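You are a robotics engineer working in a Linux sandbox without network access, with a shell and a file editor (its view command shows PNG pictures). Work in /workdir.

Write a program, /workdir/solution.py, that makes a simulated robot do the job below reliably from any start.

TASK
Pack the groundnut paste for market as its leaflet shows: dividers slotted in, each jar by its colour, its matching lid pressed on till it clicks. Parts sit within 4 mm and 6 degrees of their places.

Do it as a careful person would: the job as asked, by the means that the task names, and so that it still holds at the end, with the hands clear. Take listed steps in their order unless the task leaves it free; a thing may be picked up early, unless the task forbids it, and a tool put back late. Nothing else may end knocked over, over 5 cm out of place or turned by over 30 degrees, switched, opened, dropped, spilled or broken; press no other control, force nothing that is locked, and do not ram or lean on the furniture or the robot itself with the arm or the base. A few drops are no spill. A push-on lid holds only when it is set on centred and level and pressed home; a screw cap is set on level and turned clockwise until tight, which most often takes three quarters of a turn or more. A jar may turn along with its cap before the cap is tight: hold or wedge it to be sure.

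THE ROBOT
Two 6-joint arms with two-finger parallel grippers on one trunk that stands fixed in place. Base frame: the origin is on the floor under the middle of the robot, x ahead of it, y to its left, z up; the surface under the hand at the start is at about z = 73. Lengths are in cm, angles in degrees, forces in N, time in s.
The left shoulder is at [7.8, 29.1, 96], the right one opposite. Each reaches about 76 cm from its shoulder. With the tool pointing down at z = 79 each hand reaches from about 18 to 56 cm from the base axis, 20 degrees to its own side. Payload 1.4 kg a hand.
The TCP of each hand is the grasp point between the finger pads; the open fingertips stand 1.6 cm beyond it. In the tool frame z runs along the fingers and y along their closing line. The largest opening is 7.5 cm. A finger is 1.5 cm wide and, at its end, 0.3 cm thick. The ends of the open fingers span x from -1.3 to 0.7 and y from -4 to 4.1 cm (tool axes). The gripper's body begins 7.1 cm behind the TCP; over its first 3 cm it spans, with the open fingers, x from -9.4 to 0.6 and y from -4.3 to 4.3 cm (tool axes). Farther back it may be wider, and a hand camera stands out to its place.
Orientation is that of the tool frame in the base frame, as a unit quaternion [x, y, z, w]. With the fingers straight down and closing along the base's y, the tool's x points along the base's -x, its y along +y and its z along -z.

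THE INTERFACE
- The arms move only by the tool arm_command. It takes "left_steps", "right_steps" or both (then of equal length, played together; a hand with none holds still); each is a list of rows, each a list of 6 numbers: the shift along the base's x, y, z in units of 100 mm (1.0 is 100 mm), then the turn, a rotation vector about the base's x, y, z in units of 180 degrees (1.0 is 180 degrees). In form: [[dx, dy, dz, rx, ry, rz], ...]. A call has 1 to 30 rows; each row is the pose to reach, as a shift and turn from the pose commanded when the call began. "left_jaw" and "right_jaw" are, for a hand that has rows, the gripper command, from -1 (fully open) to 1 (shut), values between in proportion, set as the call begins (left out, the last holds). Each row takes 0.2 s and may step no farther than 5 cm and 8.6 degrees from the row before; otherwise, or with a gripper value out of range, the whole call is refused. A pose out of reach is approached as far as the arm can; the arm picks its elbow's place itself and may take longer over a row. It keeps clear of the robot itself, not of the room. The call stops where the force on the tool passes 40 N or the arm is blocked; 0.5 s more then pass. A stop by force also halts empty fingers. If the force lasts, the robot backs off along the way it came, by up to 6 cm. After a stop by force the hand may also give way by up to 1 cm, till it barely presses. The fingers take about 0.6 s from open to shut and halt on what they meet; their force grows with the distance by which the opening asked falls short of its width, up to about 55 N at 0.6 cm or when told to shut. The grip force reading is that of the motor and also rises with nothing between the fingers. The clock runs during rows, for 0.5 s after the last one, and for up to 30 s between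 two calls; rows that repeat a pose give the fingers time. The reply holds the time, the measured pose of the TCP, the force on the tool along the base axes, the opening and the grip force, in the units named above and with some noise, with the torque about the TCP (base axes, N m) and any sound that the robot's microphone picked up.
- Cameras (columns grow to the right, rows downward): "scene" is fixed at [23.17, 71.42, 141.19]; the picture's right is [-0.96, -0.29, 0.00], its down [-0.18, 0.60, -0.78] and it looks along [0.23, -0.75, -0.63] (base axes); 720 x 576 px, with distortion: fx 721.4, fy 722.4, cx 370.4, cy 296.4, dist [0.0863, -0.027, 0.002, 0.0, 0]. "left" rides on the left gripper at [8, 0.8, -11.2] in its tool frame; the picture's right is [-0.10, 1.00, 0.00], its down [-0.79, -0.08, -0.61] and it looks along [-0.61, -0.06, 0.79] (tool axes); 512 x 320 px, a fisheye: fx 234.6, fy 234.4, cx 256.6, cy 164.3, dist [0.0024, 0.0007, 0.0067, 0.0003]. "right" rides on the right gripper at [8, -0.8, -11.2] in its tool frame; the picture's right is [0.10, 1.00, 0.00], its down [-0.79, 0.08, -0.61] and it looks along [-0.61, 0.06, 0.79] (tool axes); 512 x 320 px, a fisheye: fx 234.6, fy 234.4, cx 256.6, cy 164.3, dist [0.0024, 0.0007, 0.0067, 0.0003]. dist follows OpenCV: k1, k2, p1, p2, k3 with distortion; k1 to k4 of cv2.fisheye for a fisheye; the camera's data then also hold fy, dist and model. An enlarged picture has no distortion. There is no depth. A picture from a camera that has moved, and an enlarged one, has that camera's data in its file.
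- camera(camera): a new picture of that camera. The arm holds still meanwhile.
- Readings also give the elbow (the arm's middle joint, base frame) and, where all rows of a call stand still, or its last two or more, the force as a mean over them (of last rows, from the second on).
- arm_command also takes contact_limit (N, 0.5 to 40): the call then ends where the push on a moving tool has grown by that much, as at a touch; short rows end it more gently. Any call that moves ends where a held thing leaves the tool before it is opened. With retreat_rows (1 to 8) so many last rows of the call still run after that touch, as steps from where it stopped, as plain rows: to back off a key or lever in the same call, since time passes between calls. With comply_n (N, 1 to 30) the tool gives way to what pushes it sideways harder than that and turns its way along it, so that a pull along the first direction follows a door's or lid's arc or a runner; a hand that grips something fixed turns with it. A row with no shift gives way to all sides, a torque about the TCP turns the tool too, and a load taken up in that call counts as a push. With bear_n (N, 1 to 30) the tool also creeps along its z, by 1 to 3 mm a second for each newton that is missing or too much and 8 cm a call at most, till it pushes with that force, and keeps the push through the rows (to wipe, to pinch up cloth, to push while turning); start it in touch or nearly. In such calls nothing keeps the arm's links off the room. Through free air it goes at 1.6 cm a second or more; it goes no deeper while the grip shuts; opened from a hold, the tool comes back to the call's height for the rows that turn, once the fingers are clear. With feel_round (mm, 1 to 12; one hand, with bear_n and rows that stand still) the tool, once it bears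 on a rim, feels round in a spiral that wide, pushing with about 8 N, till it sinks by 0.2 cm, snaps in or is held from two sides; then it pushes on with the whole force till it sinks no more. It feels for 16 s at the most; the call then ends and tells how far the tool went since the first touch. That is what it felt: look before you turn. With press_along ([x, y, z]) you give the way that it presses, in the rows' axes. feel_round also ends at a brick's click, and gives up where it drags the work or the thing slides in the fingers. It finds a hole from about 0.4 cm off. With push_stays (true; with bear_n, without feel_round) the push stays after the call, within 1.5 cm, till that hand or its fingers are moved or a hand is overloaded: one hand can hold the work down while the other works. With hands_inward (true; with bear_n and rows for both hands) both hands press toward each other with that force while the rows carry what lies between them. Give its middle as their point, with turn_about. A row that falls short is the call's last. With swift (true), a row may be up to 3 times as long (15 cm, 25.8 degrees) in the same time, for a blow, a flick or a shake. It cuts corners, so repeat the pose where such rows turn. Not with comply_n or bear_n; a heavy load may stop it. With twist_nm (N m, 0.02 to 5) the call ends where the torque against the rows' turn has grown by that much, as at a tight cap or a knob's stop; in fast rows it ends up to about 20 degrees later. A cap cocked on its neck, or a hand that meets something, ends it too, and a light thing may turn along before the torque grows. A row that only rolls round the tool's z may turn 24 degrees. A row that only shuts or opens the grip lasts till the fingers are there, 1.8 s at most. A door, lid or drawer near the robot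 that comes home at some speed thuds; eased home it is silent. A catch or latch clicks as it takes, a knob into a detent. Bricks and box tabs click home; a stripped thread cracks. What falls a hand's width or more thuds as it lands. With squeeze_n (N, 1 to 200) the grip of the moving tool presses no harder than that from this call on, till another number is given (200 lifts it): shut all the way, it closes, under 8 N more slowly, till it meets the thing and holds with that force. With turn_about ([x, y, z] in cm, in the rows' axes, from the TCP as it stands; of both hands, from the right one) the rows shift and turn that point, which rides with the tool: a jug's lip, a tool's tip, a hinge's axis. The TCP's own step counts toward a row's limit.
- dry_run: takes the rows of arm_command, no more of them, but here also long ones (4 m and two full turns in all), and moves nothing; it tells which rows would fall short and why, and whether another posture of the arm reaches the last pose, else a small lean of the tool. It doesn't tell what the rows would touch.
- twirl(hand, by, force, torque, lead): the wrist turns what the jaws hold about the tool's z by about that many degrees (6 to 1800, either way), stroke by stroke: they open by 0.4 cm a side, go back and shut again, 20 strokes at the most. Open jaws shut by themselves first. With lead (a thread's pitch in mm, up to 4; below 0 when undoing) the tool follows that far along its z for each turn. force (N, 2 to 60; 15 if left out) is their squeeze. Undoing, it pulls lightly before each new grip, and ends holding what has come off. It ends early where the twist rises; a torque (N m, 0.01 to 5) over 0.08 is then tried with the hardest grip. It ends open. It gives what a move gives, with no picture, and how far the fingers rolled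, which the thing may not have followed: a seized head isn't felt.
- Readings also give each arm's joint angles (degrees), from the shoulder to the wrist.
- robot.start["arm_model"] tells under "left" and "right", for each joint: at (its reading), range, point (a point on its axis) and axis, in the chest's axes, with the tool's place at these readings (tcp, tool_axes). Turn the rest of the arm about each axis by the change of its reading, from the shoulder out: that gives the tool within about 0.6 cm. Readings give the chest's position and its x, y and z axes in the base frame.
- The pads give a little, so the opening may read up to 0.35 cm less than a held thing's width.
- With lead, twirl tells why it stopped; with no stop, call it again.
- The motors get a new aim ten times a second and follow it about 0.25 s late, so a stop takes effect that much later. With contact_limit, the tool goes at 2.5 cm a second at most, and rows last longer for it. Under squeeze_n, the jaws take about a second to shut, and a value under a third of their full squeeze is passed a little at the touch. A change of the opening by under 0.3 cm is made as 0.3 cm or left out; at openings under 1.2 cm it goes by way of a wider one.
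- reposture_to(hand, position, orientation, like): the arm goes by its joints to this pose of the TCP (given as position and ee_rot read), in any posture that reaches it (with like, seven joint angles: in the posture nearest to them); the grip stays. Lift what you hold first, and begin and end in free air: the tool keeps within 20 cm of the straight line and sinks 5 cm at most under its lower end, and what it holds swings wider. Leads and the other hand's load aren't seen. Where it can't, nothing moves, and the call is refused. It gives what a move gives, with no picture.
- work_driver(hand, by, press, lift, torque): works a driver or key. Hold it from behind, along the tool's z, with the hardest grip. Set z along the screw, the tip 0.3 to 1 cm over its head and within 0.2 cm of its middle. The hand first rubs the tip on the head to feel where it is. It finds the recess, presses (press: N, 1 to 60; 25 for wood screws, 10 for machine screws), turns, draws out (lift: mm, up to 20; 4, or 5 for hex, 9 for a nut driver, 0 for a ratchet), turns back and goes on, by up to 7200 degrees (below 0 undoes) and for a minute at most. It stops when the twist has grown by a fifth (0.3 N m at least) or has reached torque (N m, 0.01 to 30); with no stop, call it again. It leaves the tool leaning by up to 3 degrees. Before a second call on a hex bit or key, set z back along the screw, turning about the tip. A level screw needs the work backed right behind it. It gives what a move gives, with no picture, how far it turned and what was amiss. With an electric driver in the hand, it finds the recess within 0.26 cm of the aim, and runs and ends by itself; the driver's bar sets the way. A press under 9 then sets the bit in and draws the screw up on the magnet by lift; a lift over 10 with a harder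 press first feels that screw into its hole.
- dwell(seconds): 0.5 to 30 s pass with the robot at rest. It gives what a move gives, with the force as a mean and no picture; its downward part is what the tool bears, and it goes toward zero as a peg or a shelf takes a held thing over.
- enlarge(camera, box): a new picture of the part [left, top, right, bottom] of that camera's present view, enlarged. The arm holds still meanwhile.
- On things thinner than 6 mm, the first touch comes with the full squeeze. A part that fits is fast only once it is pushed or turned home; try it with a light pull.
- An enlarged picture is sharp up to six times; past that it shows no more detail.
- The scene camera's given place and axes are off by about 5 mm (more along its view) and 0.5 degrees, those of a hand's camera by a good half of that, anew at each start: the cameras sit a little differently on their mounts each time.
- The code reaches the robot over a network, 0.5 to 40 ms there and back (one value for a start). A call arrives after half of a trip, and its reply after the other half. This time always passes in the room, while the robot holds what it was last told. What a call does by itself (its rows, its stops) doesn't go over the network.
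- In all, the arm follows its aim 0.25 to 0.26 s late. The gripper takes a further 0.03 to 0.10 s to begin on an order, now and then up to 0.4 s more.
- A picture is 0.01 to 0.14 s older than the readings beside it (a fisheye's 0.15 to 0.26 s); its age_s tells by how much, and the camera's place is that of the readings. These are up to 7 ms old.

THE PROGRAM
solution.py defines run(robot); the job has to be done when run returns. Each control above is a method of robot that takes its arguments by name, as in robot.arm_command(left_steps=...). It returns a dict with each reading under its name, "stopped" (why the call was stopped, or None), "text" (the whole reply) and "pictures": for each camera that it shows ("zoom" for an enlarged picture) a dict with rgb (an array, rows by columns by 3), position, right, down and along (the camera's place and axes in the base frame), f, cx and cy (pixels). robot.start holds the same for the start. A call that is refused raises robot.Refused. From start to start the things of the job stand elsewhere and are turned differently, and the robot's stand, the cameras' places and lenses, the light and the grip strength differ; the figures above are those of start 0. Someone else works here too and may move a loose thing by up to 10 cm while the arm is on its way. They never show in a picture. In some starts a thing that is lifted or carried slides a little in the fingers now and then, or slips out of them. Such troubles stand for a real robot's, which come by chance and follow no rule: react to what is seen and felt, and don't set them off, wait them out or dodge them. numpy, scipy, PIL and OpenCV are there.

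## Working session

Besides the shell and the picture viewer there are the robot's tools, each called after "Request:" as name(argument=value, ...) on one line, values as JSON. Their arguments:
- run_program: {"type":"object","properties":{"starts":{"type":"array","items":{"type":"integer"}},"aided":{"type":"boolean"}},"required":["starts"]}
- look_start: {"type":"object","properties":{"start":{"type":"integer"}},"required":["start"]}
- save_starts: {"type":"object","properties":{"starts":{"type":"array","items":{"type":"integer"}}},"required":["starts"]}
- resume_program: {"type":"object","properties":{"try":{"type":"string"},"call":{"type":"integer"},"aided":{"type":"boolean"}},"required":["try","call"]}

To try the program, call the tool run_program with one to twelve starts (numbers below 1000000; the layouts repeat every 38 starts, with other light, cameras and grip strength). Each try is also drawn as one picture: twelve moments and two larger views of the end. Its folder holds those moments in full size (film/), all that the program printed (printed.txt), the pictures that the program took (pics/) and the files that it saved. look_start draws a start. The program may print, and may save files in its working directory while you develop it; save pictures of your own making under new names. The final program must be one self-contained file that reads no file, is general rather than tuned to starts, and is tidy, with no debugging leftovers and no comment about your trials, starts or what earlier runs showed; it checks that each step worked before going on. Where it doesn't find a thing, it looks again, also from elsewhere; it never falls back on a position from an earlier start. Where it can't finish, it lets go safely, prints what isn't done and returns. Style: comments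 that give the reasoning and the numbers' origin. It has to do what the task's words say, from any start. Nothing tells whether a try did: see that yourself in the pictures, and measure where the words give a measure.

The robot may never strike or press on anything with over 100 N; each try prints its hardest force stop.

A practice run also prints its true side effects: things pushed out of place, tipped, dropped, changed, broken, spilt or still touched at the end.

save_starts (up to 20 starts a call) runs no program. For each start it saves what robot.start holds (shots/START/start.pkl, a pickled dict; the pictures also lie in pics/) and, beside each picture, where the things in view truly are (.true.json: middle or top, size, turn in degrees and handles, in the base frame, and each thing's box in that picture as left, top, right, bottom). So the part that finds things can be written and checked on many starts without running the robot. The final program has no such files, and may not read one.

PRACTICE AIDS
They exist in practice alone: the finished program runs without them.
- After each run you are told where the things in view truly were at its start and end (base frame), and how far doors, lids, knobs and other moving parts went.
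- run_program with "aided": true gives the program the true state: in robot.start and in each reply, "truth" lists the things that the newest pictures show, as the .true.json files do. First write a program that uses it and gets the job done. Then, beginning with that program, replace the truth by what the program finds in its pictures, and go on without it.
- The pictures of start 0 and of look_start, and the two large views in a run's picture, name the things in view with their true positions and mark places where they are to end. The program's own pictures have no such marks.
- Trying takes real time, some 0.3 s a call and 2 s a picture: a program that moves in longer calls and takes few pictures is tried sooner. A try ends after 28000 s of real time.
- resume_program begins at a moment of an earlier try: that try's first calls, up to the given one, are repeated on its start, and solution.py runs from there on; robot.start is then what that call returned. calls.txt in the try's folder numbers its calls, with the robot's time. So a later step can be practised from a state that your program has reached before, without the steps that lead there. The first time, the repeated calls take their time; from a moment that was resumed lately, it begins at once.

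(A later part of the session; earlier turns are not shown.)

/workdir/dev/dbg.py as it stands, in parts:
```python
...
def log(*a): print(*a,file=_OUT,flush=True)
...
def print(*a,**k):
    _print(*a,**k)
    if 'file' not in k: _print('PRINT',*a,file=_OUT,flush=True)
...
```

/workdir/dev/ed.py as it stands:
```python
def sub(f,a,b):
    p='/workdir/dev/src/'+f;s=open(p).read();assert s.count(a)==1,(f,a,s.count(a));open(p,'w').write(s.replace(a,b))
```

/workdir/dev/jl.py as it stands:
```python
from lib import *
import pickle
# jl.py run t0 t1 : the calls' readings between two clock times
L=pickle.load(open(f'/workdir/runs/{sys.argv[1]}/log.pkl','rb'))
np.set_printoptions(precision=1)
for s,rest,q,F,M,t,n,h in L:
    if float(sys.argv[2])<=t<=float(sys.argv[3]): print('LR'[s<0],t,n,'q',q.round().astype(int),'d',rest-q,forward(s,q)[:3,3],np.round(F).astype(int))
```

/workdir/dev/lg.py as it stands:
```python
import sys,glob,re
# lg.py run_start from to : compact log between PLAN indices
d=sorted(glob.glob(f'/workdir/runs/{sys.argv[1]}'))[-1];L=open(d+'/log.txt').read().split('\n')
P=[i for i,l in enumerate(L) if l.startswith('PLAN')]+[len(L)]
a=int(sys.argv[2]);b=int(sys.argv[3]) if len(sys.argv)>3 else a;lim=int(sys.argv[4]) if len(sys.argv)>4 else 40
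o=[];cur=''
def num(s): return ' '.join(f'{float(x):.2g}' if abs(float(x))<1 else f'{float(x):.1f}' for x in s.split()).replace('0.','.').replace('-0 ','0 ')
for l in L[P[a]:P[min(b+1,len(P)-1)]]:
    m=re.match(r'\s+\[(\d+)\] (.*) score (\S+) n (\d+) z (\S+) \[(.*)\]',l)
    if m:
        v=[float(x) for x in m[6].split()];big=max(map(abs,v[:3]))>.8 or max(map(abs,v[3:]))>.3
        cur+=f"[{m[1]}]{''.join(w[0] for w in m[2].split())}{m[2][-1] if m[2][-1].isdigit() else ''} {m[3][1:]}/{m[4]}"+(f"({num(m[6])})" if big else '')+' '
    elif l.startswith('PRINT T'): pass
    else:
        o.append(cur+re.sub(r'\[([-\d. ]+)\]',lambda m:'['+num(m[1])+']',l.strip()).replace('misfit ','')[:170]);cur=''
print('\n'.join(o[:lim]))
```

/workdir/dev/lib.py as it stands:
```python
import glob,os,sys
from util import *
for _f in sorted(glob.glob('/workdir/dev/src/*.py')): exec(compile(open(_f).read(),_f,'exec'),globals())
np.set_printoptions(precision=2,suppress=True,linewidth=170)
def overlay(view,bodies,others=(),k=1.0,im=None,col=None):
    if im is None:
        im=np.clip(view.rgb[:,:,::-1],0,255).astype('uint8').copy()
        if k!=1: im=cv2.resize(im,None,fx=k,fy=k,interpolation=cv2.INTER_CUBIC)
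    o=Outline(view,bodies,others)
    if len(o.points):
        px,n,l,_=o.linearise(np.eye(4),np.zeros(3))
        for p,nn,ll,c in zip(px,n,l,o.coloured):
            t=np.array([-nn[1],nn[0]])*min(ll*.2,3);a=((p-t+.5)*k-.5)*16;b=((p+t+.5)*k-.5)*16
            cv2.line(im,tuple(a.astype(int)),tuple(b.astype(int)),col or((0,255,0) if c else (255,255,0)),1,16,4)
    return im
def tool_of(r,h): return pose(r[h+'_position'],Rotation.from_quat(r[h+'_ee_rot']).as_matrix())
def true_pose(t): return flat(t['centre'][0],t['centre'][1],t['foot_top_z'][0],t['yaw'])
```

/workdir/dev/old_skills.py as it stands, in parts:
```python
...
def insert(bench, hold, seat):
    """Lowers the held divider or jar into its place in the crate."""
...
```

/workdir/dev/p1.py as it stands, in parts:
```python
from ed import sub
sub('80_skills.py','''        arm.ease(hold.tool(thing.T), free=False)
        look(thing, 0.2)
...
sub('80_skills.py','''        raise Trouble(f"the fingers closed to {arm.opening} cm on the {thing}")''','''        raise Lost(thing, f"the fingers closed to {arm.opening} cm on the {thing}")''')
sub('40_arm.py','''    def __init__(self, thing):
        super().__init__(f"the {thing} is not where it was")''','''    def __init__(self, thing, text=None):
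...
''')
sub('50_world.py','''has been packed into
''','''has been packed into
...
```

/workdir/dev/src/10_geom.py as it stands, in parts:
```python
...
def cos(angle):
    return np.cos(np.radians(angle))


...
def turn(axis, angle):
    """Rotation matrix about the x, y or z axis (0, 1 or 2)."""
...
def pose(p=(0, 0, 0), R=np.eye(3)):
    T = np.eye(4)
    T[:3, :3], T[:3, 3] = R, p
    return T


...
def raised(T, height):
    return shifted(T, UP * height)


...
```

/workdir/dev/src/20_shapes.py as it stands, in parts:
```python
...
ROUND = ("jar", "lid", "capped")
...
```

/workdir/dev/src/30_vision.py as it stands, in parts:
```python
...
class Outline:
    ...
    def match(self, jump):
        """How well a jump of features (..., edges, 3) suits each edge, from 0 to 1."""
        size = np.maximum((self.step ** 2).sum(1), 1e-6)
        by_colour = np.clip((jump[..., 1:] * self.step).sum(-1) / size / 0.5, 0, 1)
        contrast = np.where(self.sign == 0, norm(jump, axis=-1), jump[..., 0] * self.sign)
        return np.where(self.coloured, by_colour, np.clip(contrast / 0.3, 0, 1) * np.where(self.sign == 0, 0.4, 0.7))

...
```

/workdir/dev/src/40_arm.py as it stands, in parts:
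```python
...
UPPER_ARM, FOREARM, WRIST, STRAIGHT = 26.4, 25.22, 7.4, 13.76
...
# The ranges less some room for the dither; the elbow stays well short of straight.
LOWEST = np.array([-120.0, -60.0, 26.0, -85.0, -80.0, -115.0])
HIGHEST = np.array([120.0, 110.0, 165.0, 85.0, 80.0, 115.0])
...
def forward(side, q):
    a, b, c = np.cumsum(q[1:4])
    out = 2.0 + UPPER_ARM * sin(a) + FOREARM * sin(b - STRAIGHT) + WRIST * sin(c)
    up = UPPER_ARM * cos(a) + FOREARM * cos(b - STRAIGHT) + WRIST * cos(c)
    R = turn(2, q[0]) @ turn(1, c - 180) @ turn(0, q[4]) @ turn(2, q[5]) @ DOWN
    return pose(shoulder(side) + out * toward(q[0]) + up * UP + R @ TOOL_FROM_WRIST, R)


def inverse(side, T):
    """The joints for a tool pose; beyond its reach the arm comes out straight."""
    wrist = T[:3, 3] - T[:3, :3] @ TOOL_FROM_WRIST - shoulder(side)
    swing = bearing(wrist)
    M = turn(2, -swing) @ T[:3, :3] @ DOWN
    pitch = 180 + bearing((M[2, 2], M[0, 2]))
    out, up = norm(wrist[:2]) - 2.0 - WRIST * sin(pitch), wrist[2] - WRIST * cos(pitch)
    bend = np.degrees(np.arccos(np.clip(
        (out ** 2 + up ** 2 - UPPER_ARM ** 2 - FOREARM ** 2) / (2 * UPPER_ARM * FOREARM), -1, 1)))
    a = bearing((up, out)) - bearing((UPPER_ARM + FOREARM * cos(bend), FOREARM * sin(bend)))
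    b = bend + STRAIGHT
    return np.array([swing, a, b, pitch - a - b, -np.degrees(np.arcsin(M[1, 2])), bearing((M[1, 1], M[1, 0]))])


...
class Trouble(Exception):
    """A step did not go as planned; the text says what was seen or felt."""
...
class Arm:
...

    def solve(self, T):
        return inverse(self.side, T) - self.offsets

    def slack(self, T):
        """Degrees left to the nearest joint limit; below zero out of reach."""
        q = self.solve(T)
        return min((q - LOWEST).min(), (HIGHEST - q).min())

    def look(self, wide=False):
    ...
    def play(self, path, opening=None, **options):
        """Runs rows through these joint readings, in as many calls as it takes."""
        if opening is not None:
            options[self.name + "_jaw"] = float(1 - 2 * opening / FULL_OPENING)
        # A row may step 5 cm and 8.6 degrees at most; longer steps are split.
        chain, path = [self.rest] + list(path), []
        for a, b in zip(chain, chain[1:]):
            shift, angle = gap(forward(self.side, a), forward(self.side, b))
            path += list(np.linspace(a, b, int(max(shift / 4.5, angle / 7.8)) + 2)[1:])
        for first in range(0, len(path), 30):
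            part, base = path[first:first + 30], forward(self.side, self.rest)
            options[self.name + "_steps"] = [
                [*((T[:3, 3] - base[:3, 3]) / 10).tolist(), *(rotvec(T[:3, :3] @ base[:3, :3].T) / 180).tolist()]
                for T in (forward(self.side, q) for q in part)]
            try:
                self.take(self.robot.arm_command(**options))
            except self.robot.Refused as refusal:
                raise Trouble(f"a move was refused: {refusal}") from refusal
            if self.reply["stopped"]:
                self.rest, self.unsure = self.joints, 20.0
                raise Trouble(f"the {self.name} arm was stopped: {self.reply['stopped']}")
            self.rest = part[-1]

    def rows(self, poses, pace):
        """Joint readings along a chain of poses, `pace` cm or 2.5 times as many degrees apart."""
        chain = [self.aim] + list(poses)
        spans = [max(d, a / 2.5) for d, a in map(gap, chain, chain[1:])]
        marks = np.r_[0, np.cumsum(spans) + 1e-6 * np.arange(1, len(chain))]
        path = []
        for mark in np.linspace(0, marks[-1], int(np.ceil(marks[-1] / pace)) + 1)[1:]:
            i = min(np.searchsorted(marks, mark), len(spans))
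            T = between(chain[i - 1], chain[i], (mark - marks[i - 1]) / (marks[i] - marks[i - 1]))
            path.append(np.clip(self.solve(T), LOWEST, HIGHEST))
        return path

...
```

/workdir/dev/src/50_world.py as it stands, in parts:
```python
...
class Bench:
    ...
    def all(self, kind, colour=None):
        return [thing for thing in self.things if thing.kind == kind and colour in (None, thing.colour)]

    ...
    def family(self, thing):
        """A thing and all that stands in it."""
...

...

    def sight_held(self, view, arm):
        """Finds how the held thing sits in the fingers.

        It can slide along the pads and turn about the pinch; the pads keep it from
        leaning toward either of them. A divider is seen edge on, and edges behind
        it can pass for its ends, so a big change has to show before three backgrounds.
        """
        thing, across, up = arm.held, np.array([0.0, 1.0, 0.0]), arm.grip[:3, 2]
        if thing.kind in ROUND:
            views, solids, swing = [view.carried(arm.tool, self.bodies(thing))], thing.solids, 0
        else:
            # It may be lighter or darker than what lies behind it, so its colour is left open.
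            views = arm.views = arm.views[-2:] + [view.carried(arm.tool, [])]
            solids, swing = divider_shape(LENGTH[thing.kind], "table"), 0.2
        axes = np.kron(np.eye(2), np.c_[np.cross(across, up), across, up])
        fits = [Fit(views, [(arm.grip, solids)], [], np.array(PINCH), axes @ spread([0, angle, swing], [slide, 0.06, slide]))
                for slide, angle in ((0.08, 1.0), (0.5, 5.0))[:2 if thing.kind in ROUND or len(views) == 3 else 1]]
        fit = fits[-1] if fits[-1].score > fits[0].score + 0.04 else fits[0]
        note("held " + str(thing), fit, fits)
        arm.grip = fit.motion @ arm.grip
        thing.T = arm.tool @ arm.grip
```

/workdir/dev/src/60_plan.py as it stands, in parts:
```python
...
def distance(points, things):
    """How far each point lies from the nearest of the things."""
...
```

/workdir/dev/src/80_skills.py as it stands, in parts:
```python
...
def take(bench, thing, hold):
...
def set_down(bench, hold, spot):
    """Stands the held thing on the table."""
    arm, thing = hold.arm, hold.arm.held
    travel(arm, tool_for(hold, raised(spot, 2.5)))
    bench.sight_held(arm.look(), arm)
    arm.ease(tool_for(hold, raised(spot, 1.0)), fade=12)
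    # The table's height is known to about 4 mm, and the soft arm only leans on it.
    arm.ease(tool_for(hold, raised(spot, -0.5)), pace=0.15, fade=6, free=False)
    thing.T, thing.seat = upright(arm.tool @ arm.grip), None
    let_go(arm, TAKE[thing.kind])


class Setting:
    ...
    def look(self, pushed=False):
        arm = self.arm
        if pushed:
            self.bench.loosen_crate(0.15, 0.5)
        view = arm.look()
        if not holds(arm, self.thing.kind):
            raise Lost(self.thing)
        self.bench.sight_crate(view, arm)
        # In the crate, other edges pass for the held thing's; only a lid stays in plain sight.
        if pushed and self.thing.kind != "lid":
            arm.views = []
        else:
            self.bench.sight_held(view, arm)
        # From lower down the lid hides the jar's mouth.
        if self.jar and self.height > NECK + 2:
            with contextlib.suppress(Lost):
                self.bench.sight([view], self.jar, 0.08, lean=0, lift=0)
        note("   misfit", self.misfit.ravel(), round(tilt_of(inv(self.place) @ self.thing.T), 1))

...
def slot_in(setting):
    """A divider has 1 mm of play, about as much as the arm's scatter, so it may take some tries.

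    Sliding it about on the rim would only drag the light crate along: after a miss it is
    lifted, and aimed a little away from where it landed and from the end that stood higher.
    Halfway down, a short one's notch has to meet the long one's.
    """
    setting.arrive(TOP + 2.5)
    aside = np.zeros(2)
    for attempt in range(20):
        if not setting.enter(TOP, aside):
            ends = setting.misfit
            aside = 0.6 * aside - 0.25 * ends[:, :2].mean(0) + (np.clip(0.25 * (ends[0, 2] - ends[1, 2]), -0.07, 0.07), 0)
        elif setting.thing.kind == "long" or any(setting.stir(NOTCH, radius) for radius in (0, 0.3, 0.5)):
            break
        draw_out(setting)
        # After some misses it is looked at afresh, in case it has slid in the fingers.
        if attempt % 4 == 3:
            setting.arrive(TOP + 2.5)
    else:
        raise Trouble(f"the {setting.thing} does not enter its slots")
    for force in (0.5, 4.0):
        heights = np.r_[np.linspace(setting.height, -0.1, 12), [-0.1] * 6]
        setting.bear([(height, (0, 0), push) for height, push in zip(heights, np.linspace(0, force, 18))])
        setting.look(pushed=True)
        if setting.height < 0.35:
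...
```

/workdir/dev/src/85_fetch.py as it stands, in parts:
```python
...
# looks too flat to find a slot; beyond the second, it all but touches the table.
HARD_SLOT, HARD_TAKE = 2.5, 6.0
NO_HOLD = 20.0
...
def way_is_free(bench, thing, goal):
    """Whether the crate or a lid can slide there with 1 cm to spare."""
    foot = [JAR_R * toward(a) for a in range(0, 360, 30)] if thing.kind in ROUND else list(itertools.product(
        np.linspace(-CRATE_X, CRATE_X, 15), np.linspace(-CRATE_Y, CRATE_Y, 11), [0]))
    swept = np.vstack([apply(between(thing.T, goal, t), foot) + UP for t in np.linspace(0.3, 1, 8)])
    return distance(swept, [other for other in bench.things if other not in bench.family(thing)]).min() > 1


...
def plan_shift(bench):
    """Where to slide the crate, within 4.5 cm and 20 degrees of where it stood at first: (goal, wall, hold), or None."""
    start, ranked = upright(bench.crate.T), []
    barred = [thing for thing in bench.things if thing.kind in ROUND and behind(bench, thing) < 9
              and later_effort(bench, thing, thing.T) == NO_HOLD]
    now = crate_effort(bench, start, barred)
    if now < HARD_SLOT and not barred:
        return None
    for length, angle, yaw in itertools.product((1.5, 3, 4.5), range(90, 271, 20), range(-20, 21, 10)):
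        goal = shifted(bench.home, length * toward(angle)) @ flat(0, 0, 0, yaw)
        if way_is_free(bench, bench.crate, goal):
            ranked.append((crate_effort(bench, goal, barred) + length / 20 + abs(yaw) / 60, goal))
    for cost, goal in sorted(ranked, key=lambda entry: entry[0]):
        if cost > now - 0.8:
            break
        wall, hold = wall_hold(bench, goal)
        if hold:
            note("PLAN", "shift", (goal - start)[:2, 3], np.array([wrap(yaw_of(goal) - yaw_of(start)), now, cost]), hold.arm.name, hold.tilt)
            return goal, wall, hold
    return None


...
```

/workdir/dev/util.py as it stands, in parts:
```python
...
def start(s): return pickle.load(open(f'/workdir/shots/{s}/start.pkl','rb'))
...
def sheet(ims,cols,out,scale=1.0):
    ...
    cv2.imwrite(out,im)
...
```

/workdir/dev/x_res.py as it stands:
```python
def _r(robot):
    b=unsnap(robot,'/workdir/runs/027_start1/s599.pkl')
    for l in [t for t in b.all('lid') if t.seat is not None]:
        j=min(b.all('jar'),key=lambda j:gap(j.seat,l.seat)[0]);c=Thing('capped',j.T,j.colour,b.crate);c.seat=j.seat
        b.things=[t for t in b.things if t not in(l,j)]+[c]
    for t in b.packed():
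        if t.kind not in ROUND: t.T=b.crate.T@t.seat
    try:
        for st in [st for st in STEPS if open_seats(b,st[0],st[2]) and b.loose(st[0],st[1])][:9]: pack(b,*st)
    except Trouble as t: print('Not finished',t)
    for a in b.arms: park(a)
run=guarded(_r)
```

View /workdir/runs/030_start26/film.png

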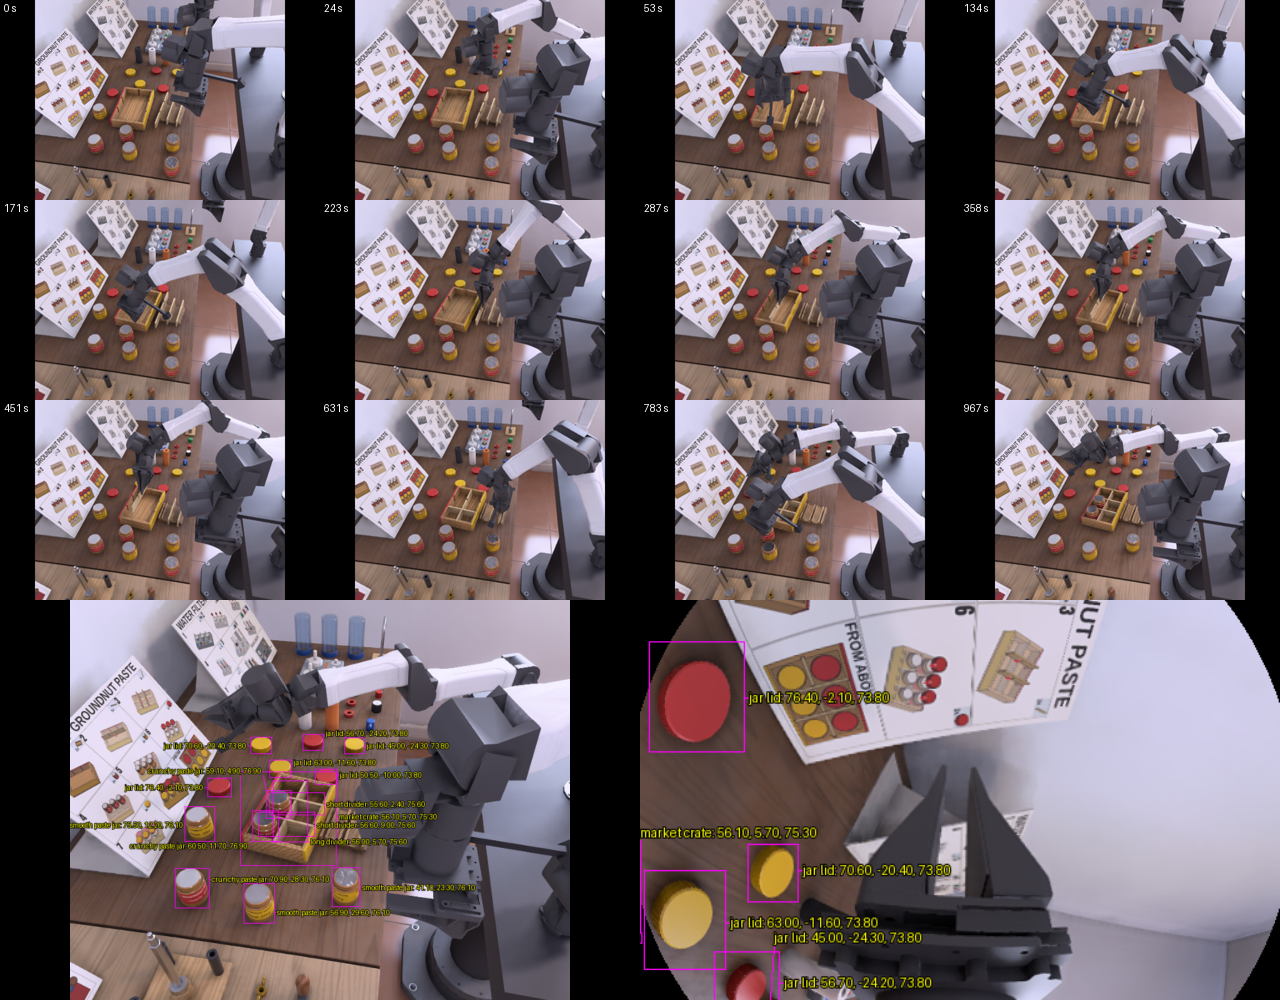

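```bash
cd /workdir/dev && python3 lg.py 030_start24 2 2 16 | cut -c1-200; python3 jl.py 030_start24 268 300 | head -14; echo; python3 jl.py 030_start31 420 452; grep -A3 'PLAN shift' ../runs/030_start*/log.txt -h | grep PLAN;  grep -h 'DONE (' ../runs/030_start*/log.txt
```

```text
PLAN short divider [32.5 6.6] [-3.3 0] right 41 -2.6 101 5.7 call 98
[30]r .84/485(-.03 -.32 .2 .24 .37 .22) [31]sd .86/82 [32]sd .85/60 take miss [-.33 -.06 -.33]
grip 0.51
[33]hsd .66/21 [34]c0 .73/670 [35]hsd .72/42 [-.66 -.51 9.8 -.67 -.21 9.5] 1.6 TRUE [-.47 -.4 9.7] tilt 1 dz 0.3 EST [-.61 -.37 9.6] 117
[36]c0 .70/638 [37]hsd .76/58(-.03 6.1 -.03 .33 -.04 -.66) [1.1 -.01 5.3 .96 -.04 6.8] 6.7 TRUE [.02 -.04 6.0] tilt 1 dz 0.1 EST [.79 -.04 6.1] 120
[38]c0 .68/539 [39]hsd .63/46 [-.08 -.02 4.7 -.08 .03 4.8] 0.6 TRUE [-.92 .05 4.8] tilt 6 dz 1.4 EST [-.1 0 4.7] 123
[40]c0 .72/526 [.18 .03 3.0 .17 -.01 2.9] 0.3 TRUE [-.7 .05 3.0] tilt 7 dz 1.7 EST [.18 .02 2.9] 126
[41]c1 .64/495(-.14 .06 1.7 1.3 .83 -.06) [.31 .04 2.8 .28 -.29 2.0] 3.6 TRUE [-.45 -.2 2.6] tilt 11 dz 2.5 EST [.4 -.17 2.4] 129
[42]c2 .64/483(-.13 .06 1.8 2.2 .93 -.03) [-.19 -.07 2.8 -.21 -.15 2.0] 3.5 TRUE [-.99 -.23 2.6] tilt 12 dz 2.7 EST [-.11 -.16 2.4] 132
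[43]c1 .66/492(-.05 .03 1.6 1.4 .54 -0) [.2 .06 2.3 .18 -.28 1.7] 3.1 TRUE [-.57 -.17 2.3] tilt 14 dz 3.1 EST [.27 -.16 2.0] 135
[44]c0 .66/494(-.28 .26 .41 -1.0 -.26 -.13) [45]hsd .23/6(-.01 -.85 -.01 .05 -.02 .03) [.89 -.29 1.3 .89 -.07 1.5] 3.4 TRUE [-.12 -.07 2.0] tilt 16 dz 3.6 EST [.86 -.07 1.4] 142
[46]c0 .70/517(.26 -.05 -.56 -.82 -.18 .13) [47]hsd .36/19 [.21 .06 3.1 .21 .15 3.6] 2.3 TRUE [-.84 .17 4.0] tilt 15 dz 3.4 EST [.14 .14 3.4] 146
[48]c0 .74/542(.13 -.1 -1.1 -.86 -.1 .09) [.52 -.18 1.5 .52 -.07 1.9] 2.2 TRUE [-.4 -.07 2.3] tilt 17 dz 3.7 EST [.47 -.09 1.7] 149
[49]c0 .67/486(-.08 0 .79 .08 .36 0) [.3 .17 1.6 .29 -.11 1.3] 1.2 TRUE [-.61 .04 2.2] tilt 19 dz 4.2 EST [.33 .01 1.5] 152
[50]c1 .67/487(-.03 -.1 3.8 .8 .56 .02) [.32 .39 1.6 .29 -.45 1.3] 1.8 TRUE [-.53 -.09 2.2] tilt 20 dz 4.4 EST [.35 -.06 1.5] 155
[51]c1 .67/498(-.37 .31 4.3 .54 .68 -.32) [.27 .05 1.7 .26 -.17 1.2] 2.4 TRUE [-.57 -.11 2.2] tilt 21 dz 4.4 EST [.34 -.06 1.5] 160
R 271.3 29 q [24 64 61 12 28 28] d [ 0.1  1.3  0.   2.1 -1.   0.4] [60.1  1.1 79.1] [-6 -3  1]
R 272.0 1 q [24 64 61 12 28 28] d [ 0.1  1.3  0.   2.1 -1.   0.4] [60.1  1.1 79.1] [-6 -3  2]
R 279.5 29 q [24 70 48 19 29 30] d [ 0.2  1.2  0.2  2.3 -0.9  0.4] [61.7  1.9 79.1] [0 0 2]
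R 280.2 1 q [24 70 48 19 29 30] d [ 0.2  1.2  0.2  2.3 -0.9  0.4] [61.7  1.9 79.1] [0 0 2]
R 287.9 29 q [24 77 35 27 29 31] d [ 0.2  0.5  1.   1.7 -0.8  0.1] [62.9  2.2 78.8] [-10  -3   0]
R 288.6 1 q [24 77 34 27 29 31] d [ 0.2  0.3  1.3  1.4 -0.8  0. ] [62.9  2.2 78.8] [-10  -4   1]
R 294.1 21 q [24 81 25 36 31 32] d [ 0.4  3.5  1.1  7.1 -1.5 -0.1] [62.2  1.9 78.6] [2 0 6]

R 420.5 28 q [26 72 39 21 12 56] d [ 0.5  0.9  0.3 -1.7 -0.   0.4] [67.9  0.2 83.4] [-12  -5   1]
R 421.2 1 q [26 72 39 20 13 56] d [ 0.5  0.9  0.5 -1.6 -0.2  0.3] [68.   0.3 83.5] [-12  -6   0]
R 421.9 1 q [26 72 38 21 13 56] d [ 0.5  0.9  0.5 -1.6 -0.2  0.3] [68.   0.3 83.5] [-12  -6   1]
R 428.4 7 q [26 72 38 20 12 56] d [ 0.4  0.9  1.3 -0.9 -0.1  0.2] [68.5  0.6 84.3] [0 0 2]
R 434.3 27 q [27 84 30 17 13 56] d [ 0.  -0.8  0.1  0.1 -0.4 -0. ] [68.4  1.4 76.3] [11  5 -3]
R 449.9 70 q [ 18  57  89 -14  19  62] d [ 0.   0.6 -0.3 -0.4 -0.3  0.1] [61.9 -9.9 75.6] [0 2 0]
PLAN shift [-2.89 -3.45] [-20.    20.     2.26] right 19 call 47
PLAN shift [-2.6 -1.5] [-10.     4.9    2.54] left 19 call 46
PLAN shift [-2.95 -0.52] [-10.    25.62   6.85] left 26 call 57
PLAN shift [-4.43  0.78] [-20.     7.14   2.37] left 12 call 52
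  DONE (np.float64(0.3719367204725561), np.float64(1.7152492407918913))
  DONE (np.float64(1.140742776253039), np.float64(1.998366434125503))
  DONE (np.float64(0.2547478356506665), np.float64(1.5735714359101582))
  DONE (np.float64(0.39711373519830345), np.float64(1.5068886753230681))
```

```bash
cd /workdir/dev && python3 - <<'E'
import glob,re,numpy as np
n=0
for f in sorted(glob.glob('/workdir/runs/0[23]*/log.txt')):
    L=open(f).read().split('\n');plan=''
    for i,l in enumerate(L):
        if l.startswith('PLAN'): plan=l
        m=re.match(r'\s+\[(\d+)\] held (long|short) divider score (\S+) n (\d+) z (\S+) \[(.*)\]',l)
        if m and int(f.split('/')[-2][:3])>=26:
            n+=1;v=np.array(m[6].split(),float)
            if abs(v[:3]).max()>2 or abs(v[3:]).max()>.3:
                nx=next((x for x in L[i:i+3] if 'misfit' in x),'')
                print(f.split('/')[-2],re.search(r'(left|right) \d+',plan)[0],m[1],m[2],m[3],m[4],v[[1,3,5]],re.sub(r' +',' ',nx[nx.find('] ')+2:])[:90])
print(n)
E
python3 - <<'E'
import sys;sys.path.insert(0,'/workdir/dev')
from util import *
import cv2
ims=[cv2.imread(f'/workdir/runs/030_start24/f{n:04d}.jpg') for n in (33,35,37)]
sheet(ims,3,'/workdir/dev/v/a.png')
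E
```

```text
030_start24 right 41 37 short 0.76 58 [ 6.13  0.33 -0.66] 6.7 TRUE [ 0.02 -0.04 6. ] tilt 1 dz 0.1 EST [ 0.79 -0.04 6.06] 120
030_start24 right 41 57 short 0.60 18 [10.64 -1.23 -0.61] 12.9 TRUE [-0.69 0.18 4.2 ] tilt 17 dz 3.9 EST [0.07 0.25 4.49] 177
030_start24 right 41 81 short 0.69 18 [ 5.21 -1.26 -0.89] 5.6 TRUE [-0.81 -0.19 4.4 ] tilt 28 dz 5.8 EST [-0.05 -0.13 6.04] 227
030_start26 right 53 36 long 0.75 59 [ 3.45 -0.11 -0.09] 3.8 TRUE [ 0.52 -0.13 4.5 ] tilt 5 dz 1.6 EST [ 0.25 -0.11 4.66] 128
640
```

View /workdir/dev/v/a.png

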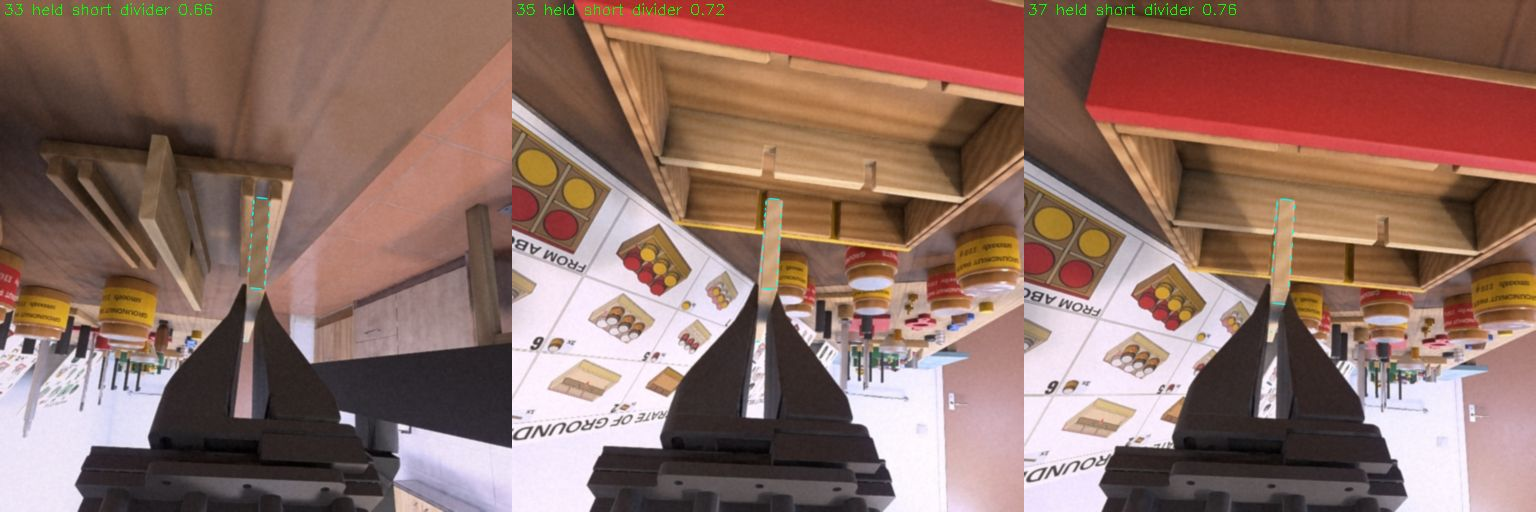

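```bash
cd /workdir/dev && python3 - <<'E'
from ed import sub
sub('40_arm.py','''def inverse(side, T):
    """The joints for a tool pose; beyond its reach the arm comes out straight."""''','''def inverse(side, T, elbow=STRAIGHT):
    """The joints for a tool pose. Where the elbow would have to be straighter than given, the tool falls short."""''')
sub('40_arm.py','''(2 * UPPER_ARM * FOREARM), -1, 1)))''','''(2 * UPPER_ARM * FOREARM), -1, cos(elbow - STRAIGHT))))''')
sub('40_arm.py','''    def solve(self, T):
        return inverse(self.side, T) - self.offsets

    def slack(self, T):
        """Degrees left to the nearest joint limit; below zero out of reach."""
        q = self.solve(T)
''','''    def solve(self, T):
        """The joint readings that come nearest to a pose."""
        return np.clip(inverse(self.side, T, LOWEST[2] + self.offsets[2]) - self.offsets, LOWEST, HIGHEST)

    def slack(self, T):
        """Degrees left to the nearest joint limit; below zero out of reach."""
        q = inverse(self.side, T) - self.offsets
''')
s=open('src/40_arm.py').read().replace('np.clip(self.solve(T), LOWEST, HIGHEST)','self.solve(T)').replace('-60.0, 26.0','-60.0, 29.0')
s=s.replace('''            if self.reply["stopped"]:
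''','''            if self.reply[self.name + "_joint angles"][3] < STRAIGHT + 3:
                self.unlock()
                raise Trouble(f"the {self.name} elbow locked straight")
            if self.reply["stopped"]:
''')
s=s.replace('''    def rows(self, poses''','''    def unlock(self):
        """Rows can't bend an elbow back that has passed through straight; a move by the joints can."""
        q = inverse(self.side, raised(forward(self.side, self.joints), 6), LOWEST[2] + 10)
        T = forward(self.side, q)
        with contextlib.suppress(self.robot.Refused):
            self.take(self.robot.reposture_to(
                hand=self.name, position=T[:3, 3].tolist(), orientation=Rotation.from_matrix(T[:3, :3]).as_quat().tolist(),
                like=np.insert(q, 2, 0).tolist()))
        self.rest, self.unsure = self.joints, 20.0

    def rows(self, poses''')
open('src/40_arm.py','w').write(s)
sub('50_world.py','''    def sight_held(self, view, arm):''','''    def sight_held(self, view, arm, doubt=False):''')
sub('50_world.py','''        it can pass for its ends, so a big change has to show before three backgrounds.
''','''        it can pass for its ends, so a big change is only sought where there is doubt,
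        and has to show before three backgrounds.
''')
sub('50_world.py','''or len(views) == 3 else''','''or doubt and len(views) == 3 else''')
sub('80_skills.py','''            self.bench.sight_held(view, arm)
''','''            # At a flat lean only the near end of a divider shows, which says nothing of its turn.
            self.bench.sight_held(view, arm, doubt=self.misses > 3 and self.hold.tilt < 35)
''')
sub('80_skills.py','''hold.arm, hold.arm.held

    @property''','''hold.arm, hold.arm.held
        self.misses = 0

    @property''')
sub('80_skills.py','''    for attempt in range(20):
''','''    for setting.misses in range(1, 21):
''')
sub('80_skills.py','''if attempt % 4 == 3:''','''if setting.misses % 4 == 0:''')
sub('85_fetch.py','''    """Whether the crate or a lid can slide there with 1 cm to spare."""''','''    """Whether the crate or a lid can slide there. Jars and lids need 1 cm to spare, for the fingers."""''')
sub('85_fetch.py','''    return distance(swept, [other for other in bench.things if other not in bench.family(thing)]).min() > 1
''','''    return all(distance(swept, [other]).min() > (1 if other.kind in ROUND else 0.3)
               for other in bench.things if other not in bench.family(thing))
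''')
sub('85_fetch.py','range(-20, 21, 10)):','range(-24, 25, 8)):')
sub('85_fetch.py','within 4.5 cm and 20 degrees','within 4.5 cm and 24 degrees')
sub('85_fetch.py','''        if cost > now - 0.8:''','''        if cost > now - 0.5:''')
sub('85_fetch.py','HARD_TAKE = 2.5,','HARD_TAKE = 2.2,')
E
python3 -c "
from lib import *
st=start(0);print([k for k in st if 'joint' in k],st['left_joint angles'],inverse(1,tool_of(st,'left')),st['right_joint angles'],inverse(-1,tool_of(st,'right')))
print([(j['at'],j['range']) for j in st['arm_model']['left']['joints']] if 'joints' in st['arm_model']['left'] else st['arm_model']['left'])"; grep -h '^map' ../runs/030_start24/log.txt | cut -c1-10; ls ../runs/030_start24/s*.pkl
```

```text
['left_joint angles', 'right_joint angles'] [27.3, 8.9, 0.0, 93.4, 77.6, 90.3, 26.7] [-27.28   8.94  93.39  77.57   0.31  26.83] [31.9, 16.6, 0.0, 91.3, 72.0, 89.9, 31.1] [ 31.87  16.51  91.4   71.94   0.04 -31.19]
{'at': [27.28, 8.93, 0.0, 93.39, 77.59, 90.27, 26.74], 'range': [[-148.0, 173.0], [-88.0, 118.0], [0.0, 0.0], [2.0, 175.0], [-88.0, 88.0], [2.0, 178.0], [-118.0, 118.0]], 'point': [[6.0, 30.0, -4.09], [7.78, 29.08, 0.0], [7.78, 29.08, 0.0], [11.42, 27.2, 26.08], [33.83, 15.65, 26.72], [37.35, 13.83, 19.32], [33.85, 15.65, 15.79]], 'axis': [[0.0, 0.0, -1.0], [0.4583, 0.8888, 0.0], [0.0, 0.0, 0.0], [0.4583, 0.8888, 0.0], [0.4583, 0.8888, 0.0], [0.8888, -0.4583, 0.0016], [-0.0035, -0.0034, 1.0]], 'slides': [False, False, False, False, False, False, False], 'tcp': [29.5, 15.74, 2.67], 'tool_axes': [[-1.0, 0.0095, -0.0035], [0.0094, 1.0, 0.0035], [0.0035, 0.0034, -1.0]]}
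map crate(
../runs/030_start24/s46.pkl
../runs/030_start24/s64.pkl
../runs/030_start24/s98.pkl
```

```bash
cd /workdir/dev; ls; wc -l src/*.py; cat mk.sh res.sh
```

```text
ab.py
c1.py
c2.py
c3.py
cal1.pkl
cal1.py
cal2.py
cal3.py
cam0.py
d1.py
dbg.py
dbg_old.py
drift.py
dry.py
e0.py
e1.py
e10.py
e11.py
e12.py
e13.py
e2.py
e20.pkl
e20.py
e21.py
e22.py
e23.pkl
e23.py
e24.py
e25.py
e3.py
e4.py
e5.py
e6.py
e7.py
e8.py
e9.py
ed.py
ex_base.py
ex_kin.py
fg1.py
fits.pkl
fs.py
geo1.py
geo2.py
jl.py
k1.py
kin0.py
kin1.py
lg.py
lib.py
mk.sh
o1
o2
off.py
old_skills.py
ov.py
p.py
p1.py
r1.pkl
r2.pkl
r2.py
r3.py
r4.py
r5.py
r6.py
r7.py
r8.py
reach.out
reach.py
reach2.py
res.sh
sh.py
sm.py
src
src_bak1
src_bak2
src_bak3
sv0.py
sv1.py
sv2.py
sv3.py
sv3b.py
sv4.py
sv5.py
t1.py
t2.py
t3.py
t4.py
t5.py
top.py
top2.py
util.py
v
x_ab.py
x_res.py
    21 src/00_head.py
   190 src/10_geom.py
   124 src/20_shapes.py
   258 src/30_vision.py
   101 src/35_search.py
   224 src/40_arm.py
   167 src/50_world.py
   148 src/60_plan.py
   257 src/70_survey.py
   328 src/80_skills.py
   195 src/85_fetch.py
   155 src/90_job.py
  2168 total
#!/bin/bash
cd /workdir/dev; cat src/*.py "$@" > ../solution.py; python3 -m py_compile ../solution.py
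#!/bin/bash
# res.sh run_start call [nsteps]: build a solution that resumes from a snapshot
cat > /workdir/dev/x_res.py <<F
def _r(robot):
    b=unsnap(robot,'/workdir/runs/$1/s$2.pkl')
    for l in [t for t in b.all('lid') if t.seat is not None]:
        j=min(b.all('jar'),key=lambda j:gap(j.seat,l.seat)[0]);c=Thing('capped',j.T,j.colour,b.crate);c.seat=j.seat
        b.things=[t for t in b.things if t not in(l,j)]+[c]
    for t in b.packed():
        if t.kind not in ROUND: t.T=b.crate.T@t.seat
    try:
        for st in [st for st in STEPS if b.open_seats(st[0],st[2]) and b.loose(st[0],st[1])][:${3:-9}]: pack(b,*st)
    except Trouble as t: print('Not finished',t)
    for a in b.arms: park(a)
run=guarded(_r)
F
/workdir/dev/mk.sh dbg.py x_res.py
```

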